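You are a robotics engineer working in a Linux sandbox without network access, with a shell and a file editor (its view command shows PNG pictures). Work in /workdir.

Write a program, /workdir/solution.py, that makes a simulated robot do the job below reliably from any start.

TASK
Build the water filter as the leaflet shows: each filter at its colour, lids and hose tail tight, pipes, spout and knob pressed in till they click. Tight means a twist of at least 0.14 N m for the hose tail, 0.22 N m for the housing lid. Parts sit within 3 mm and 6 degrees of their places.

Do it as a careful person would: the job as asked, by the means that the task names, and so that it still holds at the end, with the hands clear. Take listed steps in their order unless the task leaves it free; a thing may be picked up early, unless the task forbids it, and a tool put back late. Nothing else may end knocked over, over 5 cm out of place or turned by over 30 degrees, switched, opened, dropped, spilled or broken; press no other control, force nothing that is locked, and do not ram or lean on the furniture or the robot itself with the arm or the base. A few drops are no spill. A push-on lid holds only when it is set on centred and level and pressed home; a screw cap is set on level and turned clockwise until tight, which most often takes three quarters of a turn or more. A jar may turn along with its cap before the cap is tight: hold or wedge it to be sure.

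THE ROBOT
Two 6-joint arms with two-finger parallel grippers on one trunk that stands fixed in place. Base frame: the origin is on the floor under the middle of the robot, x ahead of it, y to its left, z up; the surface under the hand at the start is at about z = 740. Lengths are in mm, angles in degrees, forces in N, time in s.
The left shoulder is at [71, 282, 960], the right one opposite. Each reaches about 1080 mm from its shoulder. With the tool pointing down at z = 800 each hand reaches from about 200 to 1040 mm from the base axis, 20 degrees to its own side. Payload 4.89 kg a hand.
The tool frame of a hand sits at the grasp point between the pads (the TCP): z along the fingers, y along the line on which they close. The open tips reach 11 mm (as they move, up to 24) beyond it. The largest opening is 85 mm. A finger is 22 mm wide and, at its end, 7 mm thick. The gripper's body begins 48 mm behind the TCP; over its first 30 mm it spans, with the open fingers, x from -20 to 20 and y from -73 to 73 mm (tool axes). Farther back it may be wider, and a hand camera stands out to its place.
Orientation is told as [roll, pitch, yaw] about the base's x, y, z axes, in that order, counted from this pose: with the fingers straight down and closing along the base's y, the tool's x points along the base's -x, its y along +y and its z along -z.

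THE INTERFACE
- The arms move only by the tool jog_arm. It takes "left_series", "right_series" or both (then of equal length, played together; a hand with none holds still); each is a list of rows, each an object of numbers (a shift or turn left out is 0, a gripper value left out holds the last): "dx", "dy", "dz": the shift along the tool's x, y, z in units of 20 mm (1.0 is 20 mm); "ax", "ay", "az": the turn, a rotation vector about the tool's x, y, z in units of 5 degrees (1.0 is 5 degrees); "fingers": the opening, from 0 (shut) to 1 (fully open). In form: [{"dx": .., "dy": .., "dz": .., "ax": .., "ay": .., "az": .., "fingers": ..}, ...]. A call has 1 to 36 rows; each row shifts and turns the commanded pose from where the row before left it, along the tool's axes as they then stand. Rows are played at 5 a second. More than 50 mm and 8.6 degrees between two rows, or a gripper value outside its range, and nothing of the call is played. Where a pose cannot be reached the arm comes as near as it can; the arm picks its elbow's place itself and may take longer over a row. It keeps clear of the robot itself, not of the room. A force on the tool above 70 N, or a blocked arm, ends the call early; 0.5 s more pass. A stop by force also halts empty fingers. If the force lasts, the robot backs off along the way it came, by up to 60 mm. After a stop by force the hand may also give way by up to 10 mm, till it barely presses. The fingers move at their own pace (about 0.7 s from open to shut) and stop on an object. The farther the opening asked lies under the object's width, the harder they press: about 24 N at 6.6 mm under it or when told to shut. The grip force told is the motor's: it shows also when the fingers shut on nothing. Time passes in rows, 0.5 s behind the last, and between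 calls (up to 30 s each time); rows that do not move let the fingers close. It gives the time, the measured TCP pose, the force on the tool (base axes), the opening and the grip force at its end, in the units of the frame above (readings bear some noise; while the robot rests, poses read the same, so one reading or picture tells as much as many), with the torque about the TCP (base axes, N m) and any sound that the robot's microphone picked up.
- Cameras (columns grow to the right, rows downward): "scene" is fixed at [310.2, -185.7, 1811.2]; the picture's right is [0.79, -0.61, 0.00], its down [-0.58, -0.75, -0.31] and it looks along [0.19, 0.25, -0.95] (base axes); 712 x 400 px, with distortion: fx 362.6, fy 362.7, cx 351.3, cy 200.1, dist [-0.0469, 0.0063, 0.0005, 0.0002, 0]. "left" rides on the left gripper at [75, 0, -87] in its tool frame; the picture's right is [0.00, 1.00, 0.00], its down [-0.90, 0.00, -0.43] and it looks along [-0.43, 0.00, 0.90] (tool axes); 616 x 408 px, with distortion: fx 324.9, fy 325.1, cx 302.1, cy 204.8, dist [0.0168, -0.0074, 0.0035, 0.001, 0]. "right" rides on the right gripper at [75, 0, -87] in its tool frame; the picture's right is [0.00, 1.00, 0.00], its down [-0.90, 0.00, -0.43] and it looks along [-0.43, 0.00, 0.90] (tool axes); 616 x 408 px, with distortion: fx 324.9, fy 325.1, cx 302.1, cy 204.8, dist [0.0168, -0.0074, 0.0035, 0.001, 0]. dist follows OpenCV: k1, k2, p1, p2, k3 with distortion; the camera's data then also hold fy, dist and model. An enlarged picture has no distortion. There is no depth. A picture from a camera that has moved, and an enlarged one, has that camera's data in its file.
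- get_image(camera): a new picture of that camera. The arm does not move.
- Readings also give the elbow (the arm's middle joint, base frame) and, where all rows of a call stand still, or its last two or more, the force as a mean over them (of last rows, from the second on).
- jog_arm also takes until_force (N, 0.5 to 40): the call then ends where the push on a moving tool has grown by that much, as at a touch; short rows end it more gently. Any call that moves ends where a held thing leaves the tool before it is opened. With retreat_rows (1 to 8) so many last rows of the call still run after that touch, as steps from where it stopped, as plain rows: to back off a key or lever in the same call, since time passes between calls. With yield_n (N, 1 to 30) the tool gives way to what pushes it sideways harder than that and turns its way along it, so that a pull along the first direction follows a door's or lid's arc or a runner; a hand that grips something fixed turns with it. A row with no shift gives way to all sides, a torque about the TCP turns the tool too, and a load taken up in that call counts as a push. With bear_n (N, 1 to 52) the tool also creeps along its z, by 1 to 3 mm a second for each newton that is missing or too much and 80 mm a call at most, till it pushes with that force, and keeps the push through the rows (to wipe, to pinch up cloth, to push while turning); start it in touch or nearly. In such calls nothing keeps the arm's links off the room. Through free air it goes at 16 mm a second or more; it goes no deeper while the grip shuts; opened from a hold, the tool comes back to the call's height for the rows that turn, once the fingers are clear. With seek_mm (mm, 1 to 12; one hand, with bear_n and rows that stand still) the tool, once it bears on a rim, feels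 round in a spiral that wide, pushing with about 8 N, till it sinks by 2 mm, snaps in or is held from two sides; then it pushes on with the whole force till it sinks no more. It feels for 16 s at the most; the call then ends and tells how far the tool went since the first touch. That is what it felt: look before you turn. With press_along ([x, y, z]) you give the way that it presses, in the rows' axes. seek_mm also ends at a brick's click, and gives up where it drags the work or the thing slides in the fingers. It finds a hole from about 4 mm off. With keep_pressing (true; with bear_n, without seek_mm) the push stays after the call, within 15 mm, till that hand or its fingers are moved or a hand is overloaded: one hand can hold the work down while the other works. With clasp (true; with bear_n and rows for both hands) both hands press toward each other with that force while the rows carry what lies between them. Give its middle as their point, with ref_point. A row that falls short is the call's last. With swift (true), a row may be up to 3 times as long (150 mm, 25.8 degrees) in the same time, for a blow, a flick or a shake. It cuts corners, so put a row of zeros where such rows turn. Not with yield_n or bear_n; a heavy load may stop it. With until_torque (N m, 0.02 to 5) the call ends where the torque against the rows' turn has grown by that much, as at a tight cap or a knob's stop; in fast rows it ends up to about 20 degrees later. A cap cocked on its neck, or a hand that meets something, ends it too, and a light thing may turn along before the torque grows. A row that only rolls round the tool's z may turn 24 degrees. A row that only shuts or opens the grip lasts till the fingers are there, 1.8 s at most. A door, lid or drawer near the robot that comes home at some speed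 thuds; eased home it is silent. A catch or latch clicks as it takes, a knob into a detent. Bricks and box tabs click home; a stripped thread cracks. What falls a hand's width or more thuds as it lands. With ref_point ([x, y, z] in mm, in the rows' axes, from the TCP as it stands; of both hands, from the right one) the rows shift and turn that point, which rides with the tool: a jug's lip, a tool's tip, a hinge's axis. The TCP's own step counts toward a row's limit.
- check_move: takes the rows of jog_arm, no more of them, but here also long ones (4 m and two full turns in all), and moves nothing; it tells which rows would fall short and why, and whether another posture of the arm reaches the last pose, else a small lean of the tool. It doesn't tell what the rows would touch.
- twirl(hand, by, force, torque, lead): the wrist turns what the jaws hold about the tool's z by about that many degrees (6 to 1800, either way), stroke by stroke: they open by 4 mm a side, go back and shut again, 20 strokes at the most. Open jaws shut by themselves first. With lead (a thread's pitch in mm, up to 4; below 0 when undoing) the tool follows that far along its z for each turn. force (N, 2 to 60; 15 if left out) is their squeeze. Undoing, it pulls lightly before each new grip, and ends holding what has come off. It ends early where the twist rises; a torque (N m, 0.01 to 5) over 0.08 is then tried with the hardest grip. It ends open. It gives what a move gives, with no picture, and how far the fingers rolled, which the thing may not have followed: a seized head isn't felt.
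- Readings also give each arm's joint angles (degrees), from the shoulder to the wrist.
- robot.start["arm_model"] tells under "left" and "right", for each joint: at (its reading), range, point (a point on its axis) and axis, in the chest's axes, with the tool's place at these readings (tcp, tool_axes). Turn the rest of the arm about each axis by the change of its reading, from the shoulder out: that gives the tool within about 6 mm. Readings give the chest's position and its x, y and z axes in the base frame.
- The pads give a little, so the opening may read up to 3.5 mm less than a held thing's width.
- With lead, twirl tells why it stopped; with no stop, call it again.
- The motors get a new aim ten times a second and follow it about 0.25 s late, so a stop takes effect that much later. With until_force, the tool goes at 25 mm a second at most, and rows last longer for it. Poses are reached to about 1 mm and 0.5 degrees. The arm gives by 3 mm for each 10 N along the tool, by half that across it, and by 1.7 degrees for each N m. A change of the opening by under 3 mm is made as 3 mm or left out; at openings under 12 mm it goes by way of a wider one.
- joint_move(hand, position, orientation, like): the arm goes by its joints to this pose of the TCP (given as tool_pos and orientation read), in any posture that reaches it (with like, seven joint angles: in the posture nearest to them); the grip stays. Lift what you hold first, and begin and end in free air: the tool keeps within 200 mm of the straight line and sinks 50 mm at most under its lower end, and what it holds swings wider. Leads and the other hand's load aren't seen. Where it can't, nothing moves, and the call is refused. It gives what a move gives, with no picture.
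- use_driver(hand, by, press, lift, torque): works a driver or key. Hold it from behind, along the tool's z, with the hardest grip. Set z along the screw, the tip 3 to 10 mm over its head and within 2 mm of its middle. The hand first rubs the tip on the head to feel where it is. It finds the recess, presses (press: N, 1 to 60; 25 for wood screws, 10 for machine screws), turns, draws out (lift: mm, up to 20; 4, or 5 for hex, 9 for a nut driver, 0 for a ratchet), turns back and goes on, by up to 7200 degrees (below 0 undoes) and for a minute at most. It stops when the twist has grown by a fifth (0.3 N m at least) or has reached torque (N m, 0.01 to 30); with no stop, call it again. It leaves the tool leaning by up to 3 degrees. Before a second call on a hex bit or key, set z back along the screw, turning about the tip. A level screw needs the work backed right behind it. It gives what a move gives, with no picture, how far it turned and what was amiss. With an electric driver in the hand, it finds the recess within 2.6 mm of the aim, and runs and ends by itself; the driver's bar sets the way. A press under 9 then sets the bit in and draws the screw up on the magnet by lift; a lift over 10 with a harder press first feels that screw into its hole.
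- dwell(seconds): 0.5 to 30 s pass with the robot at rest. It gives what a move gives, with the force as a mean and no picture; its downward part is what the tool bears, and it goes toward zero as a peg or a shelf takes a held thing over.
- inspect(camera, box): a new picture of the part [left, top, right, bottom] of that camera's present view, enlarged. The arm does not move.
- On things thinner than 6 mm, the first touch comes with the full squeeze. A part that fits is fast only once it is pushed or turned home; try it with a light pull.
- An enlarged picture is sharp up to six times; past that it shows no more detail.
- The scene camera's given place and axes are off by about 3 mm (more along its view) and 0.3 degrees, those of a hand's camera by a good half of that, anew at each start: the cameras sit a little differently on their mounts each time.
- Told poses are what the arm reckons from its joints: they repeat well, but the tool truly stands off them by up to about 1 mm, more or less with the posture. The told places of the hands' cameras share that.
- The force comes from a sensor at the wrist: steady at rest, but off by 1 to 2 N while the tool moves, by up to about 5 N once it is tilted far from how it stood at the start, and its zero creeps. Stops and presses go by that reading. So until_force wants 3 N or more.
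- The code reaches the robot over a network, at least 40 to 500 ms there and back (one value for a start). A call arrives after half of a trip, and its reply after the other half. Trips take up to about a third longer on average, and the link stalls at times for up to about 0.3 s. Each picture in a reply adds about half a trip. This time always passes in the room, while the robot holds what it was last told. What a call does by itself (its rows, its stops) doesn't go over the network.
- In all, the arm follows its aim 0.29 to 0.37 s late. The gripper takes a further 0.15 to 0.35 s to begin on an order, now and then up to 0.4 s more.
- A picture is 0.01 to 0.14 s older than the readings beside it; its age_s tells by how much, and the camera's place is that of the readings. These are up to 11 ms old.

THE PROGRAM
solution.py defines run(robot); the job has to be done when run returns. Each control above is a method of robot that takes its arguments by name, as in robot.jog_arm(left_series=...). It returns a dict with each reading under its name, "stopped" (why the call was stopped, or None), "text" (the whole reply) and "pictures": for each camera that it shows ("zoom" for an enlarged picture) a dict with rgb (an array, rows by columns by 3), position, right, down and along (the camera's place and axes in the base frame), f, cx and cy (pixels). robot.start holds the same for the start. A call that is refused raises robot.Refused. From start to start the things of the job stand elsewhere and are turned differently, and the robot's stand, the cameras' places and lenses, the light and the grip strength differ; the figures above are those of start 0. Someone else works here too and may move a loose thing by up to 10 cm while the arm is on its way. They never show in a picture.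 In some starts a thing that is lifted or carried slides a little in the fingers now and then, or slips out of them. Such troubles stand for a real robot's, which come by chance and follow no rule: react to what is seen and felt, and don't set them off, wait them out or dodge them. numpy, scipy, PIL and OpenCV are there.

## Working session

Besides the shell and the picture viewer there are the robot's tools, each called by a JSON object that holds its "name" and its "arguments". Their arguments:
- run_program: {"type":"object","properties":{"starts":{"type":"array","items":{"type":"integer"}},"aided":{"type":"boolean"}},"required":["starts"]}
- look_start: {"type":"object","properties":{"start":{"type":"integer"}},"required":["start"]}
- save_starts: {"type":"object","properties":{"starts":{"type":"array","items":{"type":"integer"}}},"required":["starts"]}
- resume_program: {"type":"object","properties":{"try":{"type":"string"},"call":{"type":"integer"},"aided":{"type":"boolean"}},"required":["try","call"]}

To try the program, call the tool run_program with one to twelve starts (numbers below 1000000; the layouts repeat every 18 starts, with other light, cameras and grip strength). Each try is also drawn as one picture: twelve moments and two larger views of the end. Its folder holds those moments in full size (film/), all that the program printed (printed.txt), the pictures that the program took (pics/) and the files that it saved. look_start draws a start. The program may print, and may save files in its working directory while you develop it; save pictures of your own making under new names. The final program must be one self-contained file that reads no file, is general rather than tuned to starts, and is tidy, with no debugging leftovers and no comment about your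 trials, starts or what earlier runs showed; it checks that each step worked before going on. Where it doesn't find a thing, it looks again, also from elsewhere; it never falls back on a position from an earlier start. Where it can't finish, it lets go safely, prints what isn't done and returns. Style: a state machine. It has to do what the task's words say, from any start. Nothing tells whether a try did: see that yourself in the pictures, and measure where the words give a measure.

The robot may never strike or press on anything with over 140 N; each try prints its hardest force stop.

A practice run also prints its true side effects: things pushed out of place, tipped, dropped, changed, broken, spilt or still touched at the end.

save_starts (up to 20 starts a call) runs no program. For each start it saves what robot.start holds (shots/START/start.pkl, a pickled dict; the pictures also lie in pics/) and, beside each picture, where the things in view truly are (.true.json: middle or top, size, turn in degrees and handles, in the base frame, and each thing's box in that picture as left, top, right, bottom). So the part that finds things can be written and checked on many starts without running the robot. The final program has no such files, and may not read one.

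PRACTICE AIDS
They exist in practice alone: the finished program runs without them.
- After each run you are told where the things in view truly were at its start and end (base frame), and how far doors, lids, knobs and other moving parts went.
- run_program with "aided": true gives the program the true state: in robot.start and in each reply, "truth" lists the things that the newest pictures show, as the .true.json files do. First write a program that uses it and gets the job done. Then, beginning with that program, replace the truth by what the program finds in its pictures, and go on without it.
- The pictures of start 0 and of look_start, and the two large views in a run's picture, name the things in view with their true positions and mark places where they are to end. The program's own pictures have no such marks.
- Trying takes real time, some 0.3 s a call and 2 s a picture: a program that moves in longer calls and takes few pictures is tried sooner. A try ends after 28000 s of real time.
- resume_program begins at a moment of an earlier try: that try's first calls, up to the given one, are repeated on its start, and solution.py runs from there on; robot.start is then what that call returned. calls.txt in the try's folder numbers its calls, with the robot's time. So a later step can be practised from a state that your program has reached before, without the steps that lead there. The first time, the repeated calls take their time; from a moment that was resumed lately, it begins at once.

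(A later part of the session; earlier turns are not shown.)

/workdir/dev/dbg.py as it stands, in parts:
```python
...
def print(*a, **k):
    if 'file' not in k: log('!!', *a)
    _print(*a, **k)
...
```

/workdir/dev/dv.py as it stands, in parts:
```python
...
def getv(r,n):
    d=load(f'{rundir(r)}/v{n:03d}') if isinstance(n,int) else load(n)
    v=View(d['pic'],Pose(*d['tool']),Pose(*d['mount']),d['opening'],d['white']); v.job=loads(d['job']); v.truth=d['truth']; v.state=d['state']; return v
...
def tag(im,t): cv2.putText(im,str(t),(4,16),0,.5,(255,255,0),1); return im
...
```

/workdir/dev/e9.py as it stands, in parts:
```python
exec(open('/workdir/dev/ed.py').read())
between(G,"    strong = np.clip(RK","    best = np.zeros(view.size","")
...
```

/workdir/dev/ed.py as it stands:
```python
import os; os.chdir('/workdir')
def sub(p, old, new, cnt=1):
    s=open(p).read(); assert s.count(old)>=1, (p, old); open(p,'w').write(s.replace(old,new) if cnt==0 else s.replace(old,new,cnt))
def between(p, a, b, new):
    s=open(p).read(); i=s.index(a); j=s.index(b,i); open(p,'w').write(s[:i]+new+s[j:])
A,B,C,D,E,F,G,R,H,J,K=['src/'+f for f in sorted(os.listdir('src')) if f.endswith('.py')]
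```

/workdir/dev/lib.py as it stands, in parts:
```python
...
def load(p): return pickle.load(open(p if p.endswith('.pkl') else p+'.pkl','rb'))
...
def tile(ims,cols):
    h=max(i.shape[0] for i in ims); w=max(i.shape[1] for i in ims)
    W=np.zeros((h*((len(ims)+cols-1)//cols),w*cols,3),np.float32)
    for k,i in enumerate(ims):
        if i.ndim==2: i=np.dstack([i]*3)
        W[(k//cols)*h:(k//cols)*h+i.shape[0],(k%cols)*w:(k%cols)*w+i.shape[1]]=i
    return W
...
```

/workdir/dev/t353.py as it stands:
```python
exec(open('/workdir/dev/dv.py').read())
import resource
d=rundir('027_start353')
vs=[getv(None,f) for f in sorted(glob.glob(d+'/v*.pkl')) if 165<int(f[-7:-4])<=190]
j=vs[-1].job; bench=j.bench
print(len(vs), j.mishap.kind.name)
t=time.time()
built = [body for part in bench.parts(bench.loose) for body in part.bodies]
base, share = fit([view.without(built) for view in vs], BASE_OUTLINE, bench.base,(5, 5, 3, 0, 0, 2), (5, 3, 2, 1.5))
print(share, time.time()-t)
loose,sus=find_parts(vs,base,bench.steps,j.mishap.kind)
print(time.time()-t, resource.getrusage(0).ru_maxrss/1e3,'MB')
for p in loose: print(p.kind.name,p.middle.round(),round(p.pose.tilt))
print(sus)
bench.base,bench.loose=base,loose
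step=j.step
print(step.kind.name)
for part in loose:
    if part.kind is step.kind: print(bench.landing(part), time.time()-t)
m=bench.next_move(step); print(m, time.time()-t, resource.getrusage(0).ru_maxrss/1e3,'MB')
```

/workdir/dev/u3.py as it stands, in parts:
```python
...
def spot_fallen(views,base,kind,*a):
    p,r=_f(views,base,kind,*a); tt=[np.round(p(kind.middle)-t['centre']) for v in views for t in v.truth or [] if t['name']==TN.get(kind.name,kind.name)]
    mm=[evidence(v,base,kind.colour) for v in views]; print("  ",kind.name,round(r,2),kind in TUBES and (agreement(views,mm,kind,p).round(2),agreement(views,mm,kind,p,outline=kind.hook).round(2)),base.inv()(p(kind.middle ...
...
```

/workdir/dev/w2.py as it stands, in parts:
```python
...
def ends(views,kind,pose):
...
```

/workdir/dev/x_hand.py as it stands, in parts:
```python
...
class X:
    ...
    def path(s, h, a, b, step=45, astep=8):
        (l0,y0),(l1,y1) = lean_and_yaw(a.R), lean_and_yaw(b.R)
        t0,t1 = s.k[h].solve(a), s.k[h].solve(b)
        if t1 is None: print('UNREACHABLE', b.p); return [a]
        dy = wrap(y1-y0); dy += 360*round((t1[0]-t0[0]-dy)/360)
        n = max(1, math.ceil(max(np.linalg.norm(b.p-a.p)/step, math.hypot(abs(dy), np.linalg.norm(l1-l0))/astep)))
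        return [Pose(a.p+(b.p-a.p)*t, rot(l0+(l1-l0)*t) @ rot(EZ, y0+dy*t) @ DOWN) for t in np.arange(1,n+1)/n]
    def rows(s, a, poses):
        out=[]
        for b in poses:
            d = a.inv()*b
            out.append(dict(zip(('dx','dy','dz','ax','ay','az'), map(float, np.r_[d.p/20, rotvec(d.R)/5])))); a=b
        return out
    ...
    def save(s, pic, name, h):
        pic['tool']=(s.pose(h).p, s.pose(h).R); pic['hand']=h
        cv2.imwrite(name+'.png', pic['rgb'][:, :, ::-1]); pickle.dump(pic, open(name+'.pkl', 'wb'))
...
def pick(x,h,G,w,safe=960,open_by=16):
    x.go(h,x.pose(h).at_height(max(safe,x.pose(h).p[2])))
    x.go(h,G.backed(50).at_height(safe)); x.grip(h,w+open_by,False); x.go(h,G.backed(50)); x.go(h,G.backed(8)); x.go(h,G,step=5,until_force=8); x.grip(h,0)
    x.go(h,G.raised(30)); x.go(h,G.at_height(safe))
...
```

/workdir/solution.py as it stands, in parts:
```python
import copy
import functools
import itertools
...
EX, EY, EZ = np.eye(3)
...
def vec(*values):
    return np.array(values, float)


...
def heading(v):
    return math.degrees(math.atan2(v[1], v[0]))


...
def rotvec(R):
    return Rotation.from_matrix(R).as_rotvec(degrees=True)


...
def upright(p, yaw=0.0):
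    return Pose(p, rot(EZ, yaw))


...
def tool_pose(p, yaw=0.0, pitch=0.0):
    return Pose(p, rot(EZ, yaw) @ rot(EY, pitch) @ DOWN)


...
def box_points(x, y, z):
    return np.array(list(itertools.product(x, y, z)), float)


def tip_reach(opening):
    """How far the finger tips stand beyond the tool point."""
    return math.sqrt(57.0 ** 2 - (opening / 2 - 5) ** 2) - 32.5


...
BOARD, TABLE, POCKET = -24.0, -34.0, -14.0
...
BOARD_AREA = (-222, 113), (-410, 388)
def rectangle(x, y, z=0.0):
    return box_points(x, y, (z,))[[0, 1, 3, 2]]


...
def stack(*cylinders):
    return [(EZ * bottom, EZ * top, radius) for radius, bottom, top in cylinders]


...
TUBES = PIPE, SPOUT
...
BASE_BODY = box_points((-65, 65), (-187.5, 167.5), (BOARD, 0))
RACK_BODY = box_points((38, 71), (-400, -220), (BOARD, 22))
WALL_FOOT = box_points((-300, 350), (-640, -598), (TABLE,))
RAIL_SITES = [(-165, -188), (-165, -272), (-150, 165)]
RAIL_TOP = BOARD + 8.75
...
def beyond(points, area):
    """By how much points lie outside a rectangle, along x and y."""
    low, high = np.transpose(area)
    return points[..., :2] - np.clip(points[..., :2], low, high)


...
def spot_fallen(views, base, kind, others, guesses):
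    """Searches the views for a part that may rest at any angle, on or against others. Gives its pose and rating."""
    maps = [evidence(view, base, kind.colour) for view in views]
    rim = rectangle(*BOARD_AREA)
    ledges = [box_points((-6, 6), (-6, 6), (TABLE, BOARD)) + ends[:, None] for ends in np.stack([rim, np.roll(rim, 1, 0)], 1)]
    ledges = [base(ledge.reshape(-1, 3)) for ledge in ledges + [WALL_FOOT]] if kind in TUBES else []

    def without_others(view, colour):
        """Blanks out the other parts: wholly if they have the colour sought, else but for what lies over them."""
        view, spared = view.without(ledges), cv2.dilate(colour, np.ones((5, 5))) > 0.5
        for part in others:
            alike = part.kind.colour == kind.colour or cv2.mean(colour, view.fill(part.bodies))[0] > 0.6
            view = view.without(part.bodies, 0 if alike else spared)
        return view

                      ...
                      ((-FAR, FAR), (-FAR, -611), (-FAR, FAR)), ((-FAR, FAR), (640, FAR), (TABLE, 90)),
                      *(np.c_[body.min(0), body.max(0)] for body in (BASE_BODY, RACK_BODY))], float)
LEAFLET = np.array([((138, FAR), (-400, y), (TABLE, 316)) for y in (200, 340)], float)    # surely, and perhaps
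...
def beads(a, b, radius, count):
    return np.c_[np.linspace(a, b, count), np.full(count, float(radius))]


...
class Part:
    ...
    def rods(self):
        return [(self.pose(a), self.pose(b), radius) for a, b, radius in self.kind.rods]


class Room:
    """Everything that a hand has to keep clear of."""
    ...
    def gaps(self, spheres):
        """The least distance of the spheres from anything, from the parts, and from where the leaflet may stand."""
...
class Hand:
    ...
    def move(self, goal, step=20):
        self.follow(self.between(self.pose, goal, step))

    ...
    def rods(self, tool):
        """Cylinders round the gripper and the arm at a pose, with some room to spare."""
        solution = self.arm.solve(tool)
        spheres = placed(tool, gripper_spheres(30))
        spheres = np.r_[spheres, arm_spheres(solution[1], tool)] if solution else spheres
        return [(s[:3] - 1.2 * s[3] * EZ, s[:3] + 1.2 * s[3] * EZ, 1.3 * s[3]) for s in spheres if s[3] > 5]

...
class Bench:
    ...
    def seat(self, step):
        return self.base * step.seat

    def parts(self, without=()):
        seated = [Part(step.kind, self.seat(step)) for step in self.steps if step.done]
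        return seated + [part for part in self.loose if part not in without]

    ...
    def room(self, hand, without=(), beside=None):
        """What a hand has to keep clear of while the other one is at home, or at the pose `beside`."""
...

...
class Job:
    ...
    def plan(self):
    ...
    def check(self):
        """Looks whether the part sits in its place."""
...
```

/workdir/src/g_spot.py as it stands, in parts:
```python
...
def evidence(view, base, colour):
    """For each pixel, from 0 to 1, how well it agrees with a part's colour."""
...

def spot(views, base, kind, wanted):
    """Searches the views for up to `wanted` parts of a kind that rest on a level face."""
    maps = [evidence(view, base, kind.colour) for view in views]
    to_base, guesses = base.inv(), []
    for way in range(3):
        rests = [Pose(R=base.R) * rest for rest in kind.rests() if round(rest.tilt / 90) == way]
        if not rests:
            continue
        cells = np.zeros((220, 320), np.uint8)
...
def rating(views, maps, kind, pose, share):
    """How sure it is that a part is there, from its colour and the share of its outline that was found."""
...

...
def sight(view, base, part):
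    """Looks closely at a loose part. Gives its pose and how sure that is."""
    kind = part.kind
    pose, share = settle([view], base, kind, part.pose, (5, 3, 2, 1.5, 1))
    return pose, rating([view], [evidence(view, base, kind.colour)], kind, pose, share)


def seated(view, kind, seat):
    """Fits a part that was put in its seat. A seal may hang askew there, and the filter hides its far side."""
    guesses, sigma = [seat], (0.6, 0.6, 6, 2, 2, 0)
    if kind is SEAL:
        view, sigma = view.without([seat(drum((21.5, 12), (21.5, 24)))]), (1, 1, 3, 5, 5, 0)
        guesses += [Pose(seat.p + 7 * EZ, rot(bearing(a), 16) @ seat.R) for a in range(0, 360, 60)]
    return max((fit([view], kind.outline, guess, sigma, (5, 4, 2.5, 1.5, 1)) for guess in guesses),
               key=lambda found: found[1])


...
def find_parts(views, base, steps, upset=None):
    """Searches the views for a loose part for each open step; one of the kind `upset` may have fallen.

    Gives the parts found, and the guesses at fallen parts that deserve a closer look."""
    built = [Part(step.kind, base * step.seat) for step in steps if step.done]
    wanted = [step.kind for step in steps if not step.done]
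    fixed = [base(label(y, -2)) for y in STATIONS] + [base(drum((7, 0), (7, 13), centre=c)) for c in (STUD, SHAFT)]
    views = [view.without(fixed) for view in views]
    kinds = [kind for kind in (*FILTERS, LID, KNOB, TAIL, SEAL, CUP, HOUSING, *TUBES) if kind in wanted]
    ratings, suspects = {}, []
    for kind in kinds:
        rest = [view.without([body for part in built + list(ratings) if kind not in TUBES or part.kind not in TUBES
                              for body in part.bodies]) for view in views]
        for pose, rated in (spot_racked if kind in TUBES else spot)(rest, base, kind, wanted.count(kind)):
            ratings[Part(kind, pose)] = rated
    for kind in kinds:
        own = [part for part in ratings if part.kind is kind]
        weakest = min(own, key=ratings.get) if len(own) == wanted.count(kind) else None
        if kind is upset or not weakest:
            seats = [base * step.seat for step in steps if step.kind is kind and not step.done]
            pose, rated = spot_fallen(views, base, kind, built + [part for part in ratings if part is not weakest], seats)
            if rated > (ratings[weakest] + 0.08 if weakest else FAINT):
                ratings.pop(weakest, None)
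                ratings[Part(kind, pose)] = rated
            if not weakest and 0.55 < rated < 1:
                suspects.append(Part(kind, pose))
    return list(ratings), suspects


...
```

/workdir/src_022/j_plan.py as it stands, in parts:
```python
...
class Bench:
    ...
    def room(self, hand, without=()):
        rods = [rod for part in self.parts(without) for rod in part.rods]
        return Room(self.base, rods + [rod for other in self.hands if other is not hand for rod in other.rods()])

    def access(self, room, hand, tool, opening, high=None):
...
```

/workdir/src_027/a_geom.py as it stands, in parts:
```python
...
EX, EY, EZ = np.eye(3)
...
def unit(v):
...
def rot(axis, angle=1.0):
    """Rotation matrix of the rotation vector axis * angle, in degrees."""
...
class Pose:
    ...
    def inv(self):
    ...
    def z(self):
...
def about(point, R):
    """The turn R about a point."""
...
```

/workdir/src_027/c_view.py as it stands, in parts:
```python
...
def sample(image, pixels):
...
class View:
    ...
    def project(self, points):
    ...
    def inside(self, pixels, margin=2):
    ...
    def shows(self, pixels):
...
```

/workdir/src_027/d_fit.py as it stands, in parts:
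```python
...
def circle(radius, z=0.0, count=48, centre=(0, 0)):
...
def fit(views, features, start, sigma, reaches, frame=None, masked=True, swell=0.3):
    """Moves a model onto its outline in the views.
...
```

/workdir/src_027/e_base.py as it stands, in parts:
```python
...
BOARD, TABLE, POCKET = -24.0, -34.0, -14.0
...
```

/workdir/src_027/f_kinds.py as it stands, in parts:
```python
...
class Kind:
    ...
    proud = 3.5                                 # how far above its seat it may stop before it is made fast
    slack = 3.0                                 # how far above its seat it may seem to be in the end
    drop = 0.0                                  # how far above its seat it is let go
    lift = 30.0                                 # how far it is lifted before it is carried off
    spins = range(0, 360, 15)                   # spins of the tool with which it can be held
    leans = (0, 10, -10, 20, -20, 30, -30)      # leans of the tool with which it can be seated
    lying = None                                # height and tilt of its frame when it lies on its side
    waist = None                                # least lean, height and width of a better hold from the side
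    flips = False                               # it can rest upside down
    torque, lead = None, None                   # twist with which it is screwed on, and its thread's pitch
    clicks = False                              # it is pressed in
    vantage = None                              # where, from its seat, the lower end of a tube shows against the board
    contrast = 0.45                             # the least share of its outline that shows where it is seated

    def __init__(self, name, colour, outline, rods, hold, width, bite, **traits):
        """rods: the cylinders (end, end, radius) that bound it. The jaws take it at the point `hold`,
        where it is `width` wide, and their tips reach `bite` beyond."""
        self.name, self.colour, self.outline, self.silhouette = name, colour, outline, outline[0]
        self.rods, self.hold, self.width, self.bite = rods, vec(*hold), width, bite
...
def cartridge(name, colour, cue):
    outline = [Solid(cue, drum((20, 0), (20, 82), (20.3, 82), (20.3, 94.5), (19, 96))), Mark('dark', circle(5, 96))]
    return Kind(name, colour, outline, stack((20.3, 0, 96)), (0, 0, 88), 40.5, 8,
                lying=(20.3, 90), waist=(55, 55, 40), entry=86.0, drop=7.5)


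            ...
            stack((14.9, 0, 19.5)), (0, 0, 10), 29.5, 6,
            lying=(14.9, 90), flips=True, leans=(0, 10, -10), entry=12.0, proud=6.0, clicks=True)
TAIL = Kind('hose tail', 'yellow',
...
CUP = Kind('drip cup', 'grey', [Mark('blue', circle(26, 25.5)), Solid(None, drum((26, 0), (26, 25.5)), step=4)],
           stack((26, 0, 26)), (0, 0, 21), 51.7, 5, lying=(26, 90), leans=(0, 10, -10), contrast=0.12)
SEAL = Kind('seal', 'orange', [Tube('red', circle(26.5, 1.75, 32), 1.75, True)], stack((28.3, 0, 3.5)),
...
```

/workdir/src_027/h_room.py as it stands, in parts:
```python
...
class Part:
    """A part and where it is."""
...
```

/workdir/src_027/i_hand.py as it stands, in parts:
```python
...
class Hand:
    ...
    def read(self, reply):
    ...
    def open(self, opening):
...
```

```bash
cd /workdir; cat > /tmp/e.py <<'E'
exec(open('/workdir/dev/ed.py').read())
sub(F,"""    flips = False                               # it can rest upside down
""","""    flips = False                               # it can rest upside down
    holes = 0                                   # the one end that has holes: 1 the top, -1 the bottom
""")
sub(F,"entry=86.0, drop=7.5)","holes=1, entry=86.0, drop=7.5)")
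sub(F,"lying=(14.9, 90), flips=True, ","lying=(14.9, 90), flips=True, holes=-1, ")
sub(F,"lying=(26, 90), leans","lying=(26, 90), holes=1, leans")
sub(G,"def spot(views, base, kind, wanted):",'''def righted(views, kind, pose):
    """The pose or the same turned over, whichever has the part's holes at the end that shows them."""
    end, depths = math.copysign(1, pose.z[2]), []
    face = pose(np.vstack([circle(share * kind.radius, kind.height * (end > 0), int(60 * share) + 1)
                           for share in np.arange(0.05, 0.62, 0.08)]))
    for view in views if kind.holes else ():
        pixels = view.project(face)
        if end * unit(view.camera.p - face[0]) @ pose.z > 0.7 and view.shows(pixels).all():
            light = sample(view.log, pixels).mean(1)
            depths.append(np.median(light) - np.percentile(light, 4))
    if depths and (np.median(depths) > 0.3) != (end == kind.holes):
        return pose * about(kind.middle, rot(EX, 180))
    return pose


def spot(views, base, kind, wanted):''')
sub(G,"    return pose, rating([view], [evidence(view, base, kind.colour)], kind, pose, share)","    return righted([view], kind, pose), rating([view], [evidence(view, base, kind.colour)], kind, pose, share)")
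sub(G,"""    return max((fit([view], kind.outline, guess, sigma, (5, 4, 2.5, 1.5, 1)) for guess in guesses),
               key=lambda found: found[1])
""","""    fits = [fit([view], kind.outline, guess, sigma, (5, 4, 2.5, 1.5, 1)) for guess in guesses]
    pose, share = max(fits, key=lambda found: found[1])
    return righted([view], kind, pose), share
""")
sub(G,"    return list(ratings), suspects","    return [Part(part.kind, righted(views, part.kind, part.pose)) for part in ratings], suspects")
E
python /tmp/e.py; ls shots | head -40 | tr '\n' ' '; python - <<'E'
import json,glob,collections
names=collections.Counter()
for f in sorted(glob.glob('/workdir/shots/*/pics/*scene.true.json'))[:20]:
    d=json.load(open(f)); t=d if isinstance(d,list) else d.get('things',d)
    for x in t: names[x['name']]+=1
print(names)
E
```

```text
0 1 10 11 12 13 14 15 16 17 2 3 4 5 6 7 8 9 Counter({'filter housing': 54, 'housing seal': 54, 'housing lid': 36, 'link pipe': 36, 'drip cup': 18, 'sediment filter': 18, 'carbon filter': 18, 'mineral filter': 18, 'hose tail': 18, 'flow knob': 18})
```

```bash
cd /workdir; cat > dev/w4.py <<'E'
exec(open('/workdir/dev/dv.py').read())
seen={}
for d in sorted(glob.glob('/workdir/runs/02[5-7]*')):
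    seen.setdefault(int(d.split('start')[1])%18,d)
ims=[]
for lay,d in sorted(seen.items()):
    end=int(os.path.basename(sorted(glob.glob(d+'/s*_plan.pkl'))[0])[1:4])
    vs=[getv(None,f) for f in sorted(glob.glob(d+'/v*.pkl')) if 5<int(f[-7:-4])<=end]
    base=vs[-1].job.bench.base
    X,Y=np.meshgrid(np.arange(330,60,-2.),np.arange(420,-420,-2.),indexing='ij'); P=base(np.dstack([X,Y,np.full_like(X,TABLE)]))
    v=min(vs,key=lambda v:np.linalg.norm(base.inv()(v.tool.p)[:2]-(0,60)))
    uv=v.project(P); im=np.ascontiguousarray(sample(v.rgb,uv)*v.inside(uv)[...,None])*1.1
    im[(330-138)//2,::4]=(255,0,0); im[(330-200)//2,::4]=(0,0,255); im[::4,210]=(255,0,0); im[::4,310]=(0,0,255); im[::4,110]=(0,0,255)
    ims.append(tag(im,lay))
save(tile(ims,3))
E
timeout 570 python dev/w4.py
```

```text
(no output)
```

View /workdir/dev/v.png

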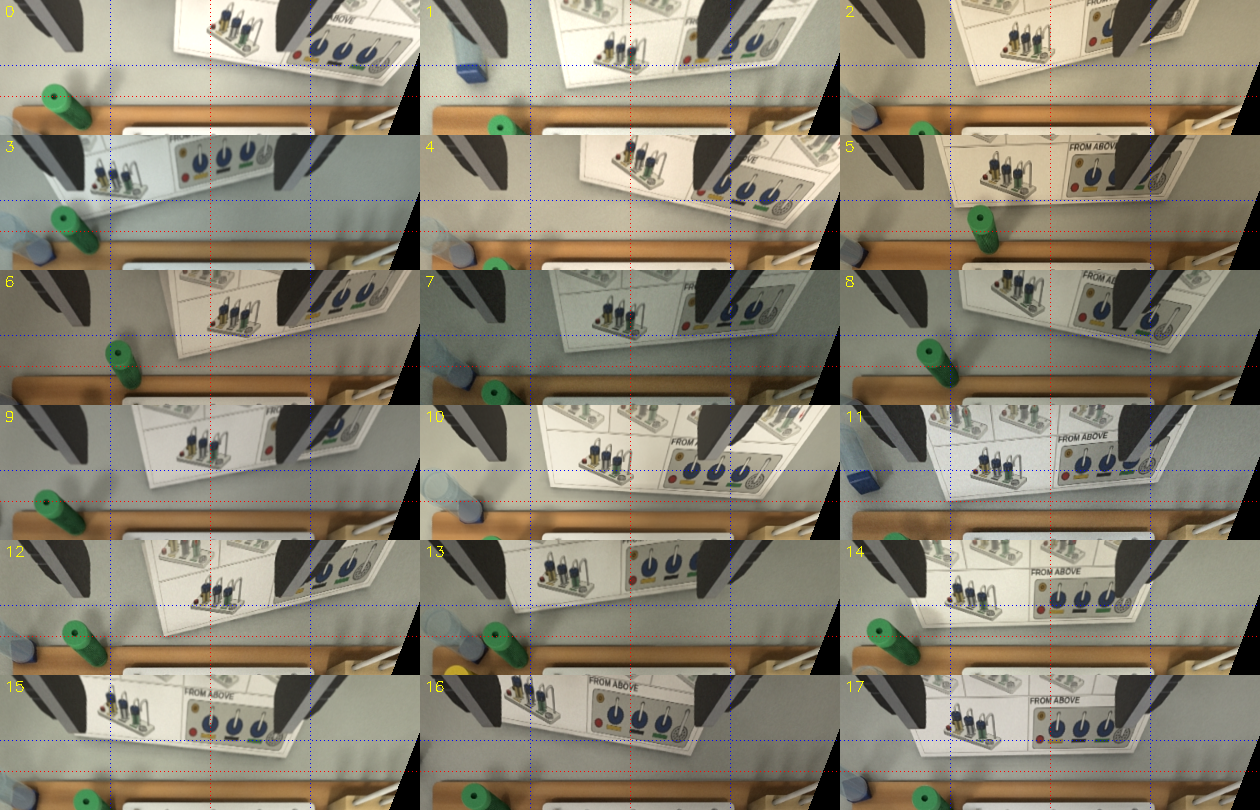

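```bash
cd /workdir; awk 'length>120{print FILENAME":"FNR": "$0}' src/*.py; python -m pyflakes --version 2>/dev/null; cat src/*.py > /tmp/all.py; python - <<'E'
import ast,re
s=open('/tmp/all.py').read(); t=ast.parse(s)
names=[n.name for n in ast.walk(t) if isinstance(n,(ast.FunctionDef,ast.ClassDef))]+[x.id for n in t.body if isinstance(n,ast.Assign) for tt in n.targets for x in ast.walk(tt) if isinstance(x,ast.Name)]
for n in set(names):
    if len(re.findall(r'\b'+n+r'\b',s))<2: print('unused',n)
E
```

```text
src/g_spot.py:48:             best = np.maximum(best, np.minimum(*(ndimage.shift(edge, (r * y, r * x), order=1) for r in (-radius, radius))))
src/g_spot.py:253:     ledges = [box_points((-6, 6), (-6, 6), (TABLE, BOARD)) + ends[:, None] for ends in np.stack([rim, np.roll(rim, 1, 0)], 1)]
src/g_spot.py:351:             pose, rated = spot_fallen(views, base, kind, built + [part for part in ratings if part is not weakest], seats)
src/h_room.py:38:     return np.vstack([beads(shoulder, upper, 68, 7), beads(elbow, fore, 54, 9), beads(fore + 22 * unit(fore - knee), knee, 54, 5),
src/i_hand.py:60:             rows.append(dict(zip(('dx', 'dy', 'dz', 'ax', 'ay', 'az'), np.r_[change.p / 20, rotvec(change.R) / 5].tolist())))
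src/j_plan.py:82:         return Room(self.base, [rod for part in self.parts(without) for rod in part.rods] + other.rods(beside or other.home))
src/j_plan.py:156:                 goal, key = self.seat(step) * upright((0, 0, 0), turn), (pick.hand, pick.lean, pick.opening, (pick.spin + turn) % 360)
src/j_plan.py:185:             edge = min(np.linalg.norm(beyond(vec(x, y, 0), np.c_[body.min(0), body.max(0)][:2])) for body in (BASE_BODY, RACK_BODY))
src/j_plan.py:268:         crowd = [other for other in self.loose if other is not part and np.linalg.norm(other.middle - self.seat(step).p) < 130]
src/j_plan.py:315:                      + min(room.gaps(part.spheres + (*shift, 0))[1], 40) - (self.base.inv()(part.middle + shift)[0] + 120) ** 2 / 1500
src/k_job.py:367:         tools = [tool_pose(move.goal.p + EZ * (tip_reach(54) + 24) - 5 * out, heading(out) + turn) for turn in (90, -90)]
unused __call__
unused __mul__
```

```bash
cd /workdir; cat > /tmp/e.py <<'E'
exec(open('/workdir/dev/ed.py').read())
sub(A,"import copy\n",'''"""Builds the water filter with two arms, by what the cameras on the hands see.

A state machine (Job) finds the base, surveys the loose parts and works through the leaflet's steps:
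plan, approach, grasp, carry, aim, lower, press or screw, release, check. Parts are found by fitting their
outlines to the pictures. Any trouble leads to a safe letting go, a new survey and a new plan.
Lengths are in mm, angles in degrees, forces in N."""

import copy
''')
sub(G,"""            best = np.maximum(best, np.minimum(*(ndimage.shift(edge, (r * y, r * x), order=1) for r in (-radius, radius))))
""","""            sides = [ndimage.shift(edge, (r * y, r * x), order=1) for r in (-radius, radius)]
            best = np.maximum(best, np.minimum(*sides))
""")
sub(G,"""    rim = rectangle(*BOARD_AREA)
    ledges = [box_points((-6, 6), (-6, 6), (TABLE, BOARD)) + ends[:, None] for ends in np.stack([rim, np.roll(rim, 1, 0)], 1)]
    ledges = [base(ledge.reshape(-1, 3)) for ledge in ledges + [WALL_FOOT]] if kind in TUBES else []
""","""    ledges = [base(ledge) for ledge in LEDGES if kind in TUBES]
""")
sub(G,"""WALL_FOOT = box_points((-300, 350), (-640, -598), (TABLE,))
""","""LEDGES = [box_points((-300, 350), (-640, -598), (TABLE,))]      # straight edges that look like tubes
LEDGES += [box_points((x - 6, x + 6), BOARD_AREA[1], (TABLE, BOARD)) for x in BOARD_AREA[0]]
LEDGES += [box_points(BOARD_AREA[0], (y - 6, y + 6), (TABLE, BOARD)) for y in BOARD_AREA[1]]
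""")
sub(G,"""            pose, rated = spot_fallen(views, base, kind, built + [part for part in ratings if part is not weakest], seats)
""","""            others = built + [part for part in ratings if part is not weakest]
            pose, rated = spot_fallen(views, base, kind, others, seats)
""")
sub(R,"""    return np.vstack([beads(shoulder, upper, 68, 7), beads(elbow, fore, 54, 9), beads(fore + 22 * unit(fore - knee), knee, 54, 5),
""","""    return np.vstack([beads(shoulder, upper, 68, 7), beads(elbow, fore, 54, 9),
                      beads(fore + 22 * unit(fore - knee), knee, 54, 5),
""")
sub(H,"""            rows.append(dict(zip(('dx', 'dy', 'dz', 'ax', 'ay', 'az'), np.r_[change.p / 20, rotvec(change.R) / 5].tolist())))
""","""            values = np.r_[change.p / 20, rotvec(change.R) / 5].tolist()
            rows.append(dict(zip(('dx', 'dy', 'dz', 'ax', 'ay', 'az'), values)))
""")
sub(J,"""        return Room(self.base, [rod for part in self.parts(without) for rod in part.rods] + other.rods(beside or other.home))
""","""        rods = [rod for part in self.parts(without) for rod in part.rods]
        return Room(self.base, rods + other.rods(beside or other.home))
""")
sub(J,"""                goal, key = self.seat(step) * upright((0, 0, 0), turn), (pick.hand, pick.lean, pick.opening, (pick.spin + turn) % 360)
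""","""                goal = self.seat(step) * upright((0, 0, 0), turn)
                key = pick.hand, pick.lean, pick.opening, (pick.spin + turn) % 360
""")
sub(J,"""            edge = min(np.linalg.norm(beyond(vec(x, y, 0), np.c_[body.min(0), body.max(0)][:2])) for body in (BASE_BODY, RACK_BODY))
""","""            edge = min(np.linalg.norm(beyond(vec(x, y, 0), extent(body)[:2])) for body in (BASE_BODY, RACK_BODY))
""")
sub(R,"*(np.c_[body.min(0), body.max(0)] for body in (BASE_BODY, RACK_BODY))], float)","extent(BASE_BODY), extent(RACK_BODY)], float)")
sub(C,"def tip_reach(opening):","""def extent(points):
    return np.c_[points.min(0), points.max(0)]


def tip_reach(opening):""")
sub(J,"""        crowd = [other for other in self.loose if other is not part and np.linalg.norm(other.middle - self.seat(step).p) < 130]
""","""        seat = self.seat(step).p
        crowd = [other for other in self.loose if other is not part and np.linalg.norm(other.middle - seat) < 130]
""")
sub(J,"""                     + min(room.gaps(part.spheres + (*shift, 0))[1], 40) - (self.base.inv()(part.middle + shift)[0] + 120) ** 2 / 1500
                     for shift in shifts]
""","""                     + min(room.gaps(part.spheres + (*shift, 0))[1], 40)
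                     - (self.base.inv()(part.middle + shift)[0] + 120) ** 2 / 1500 for shift in shifts]
""")
sub(K,"""        tools = [tool_pose(move.goal.p + EZ * (tip_reach(54) + 24) - 5 * out, heading(out) + turn) for turn in (90, -90)]
""","""        point = move.goal.p + EZ * (tip_reach(54) + 24) - 5 * out
        tools = [tool_pose(point, heading(out) + turn) for turn in (90, -90)]
""")
E
python /tmp/e.py; awk 'length>120{print FILENAME":"FNR": "$0}' src/*.py; timeout 500 python dev/t353.py | grep -E "MB|housing"; timeout 300 python dev/u3.py 027_start358:0-2; cat src/*.py > solution.py; python -c "import solution"
```

```text
11 housing
23.274921894073486 247.96 MB
housing [691.   2. 802.] 0
housing
<__main__.Move object at 0x7f3985daec10> 24.776194095611572 247.96 MB
027_start358 167 11
   sediment filter 1.3 False [-41. 251.  19.] 180 [-1. -3. -3.]
027_start358 259 11
   mineral filter 1.33 False [184.  92.  13.] 179 [-1. -2.  1.]
```

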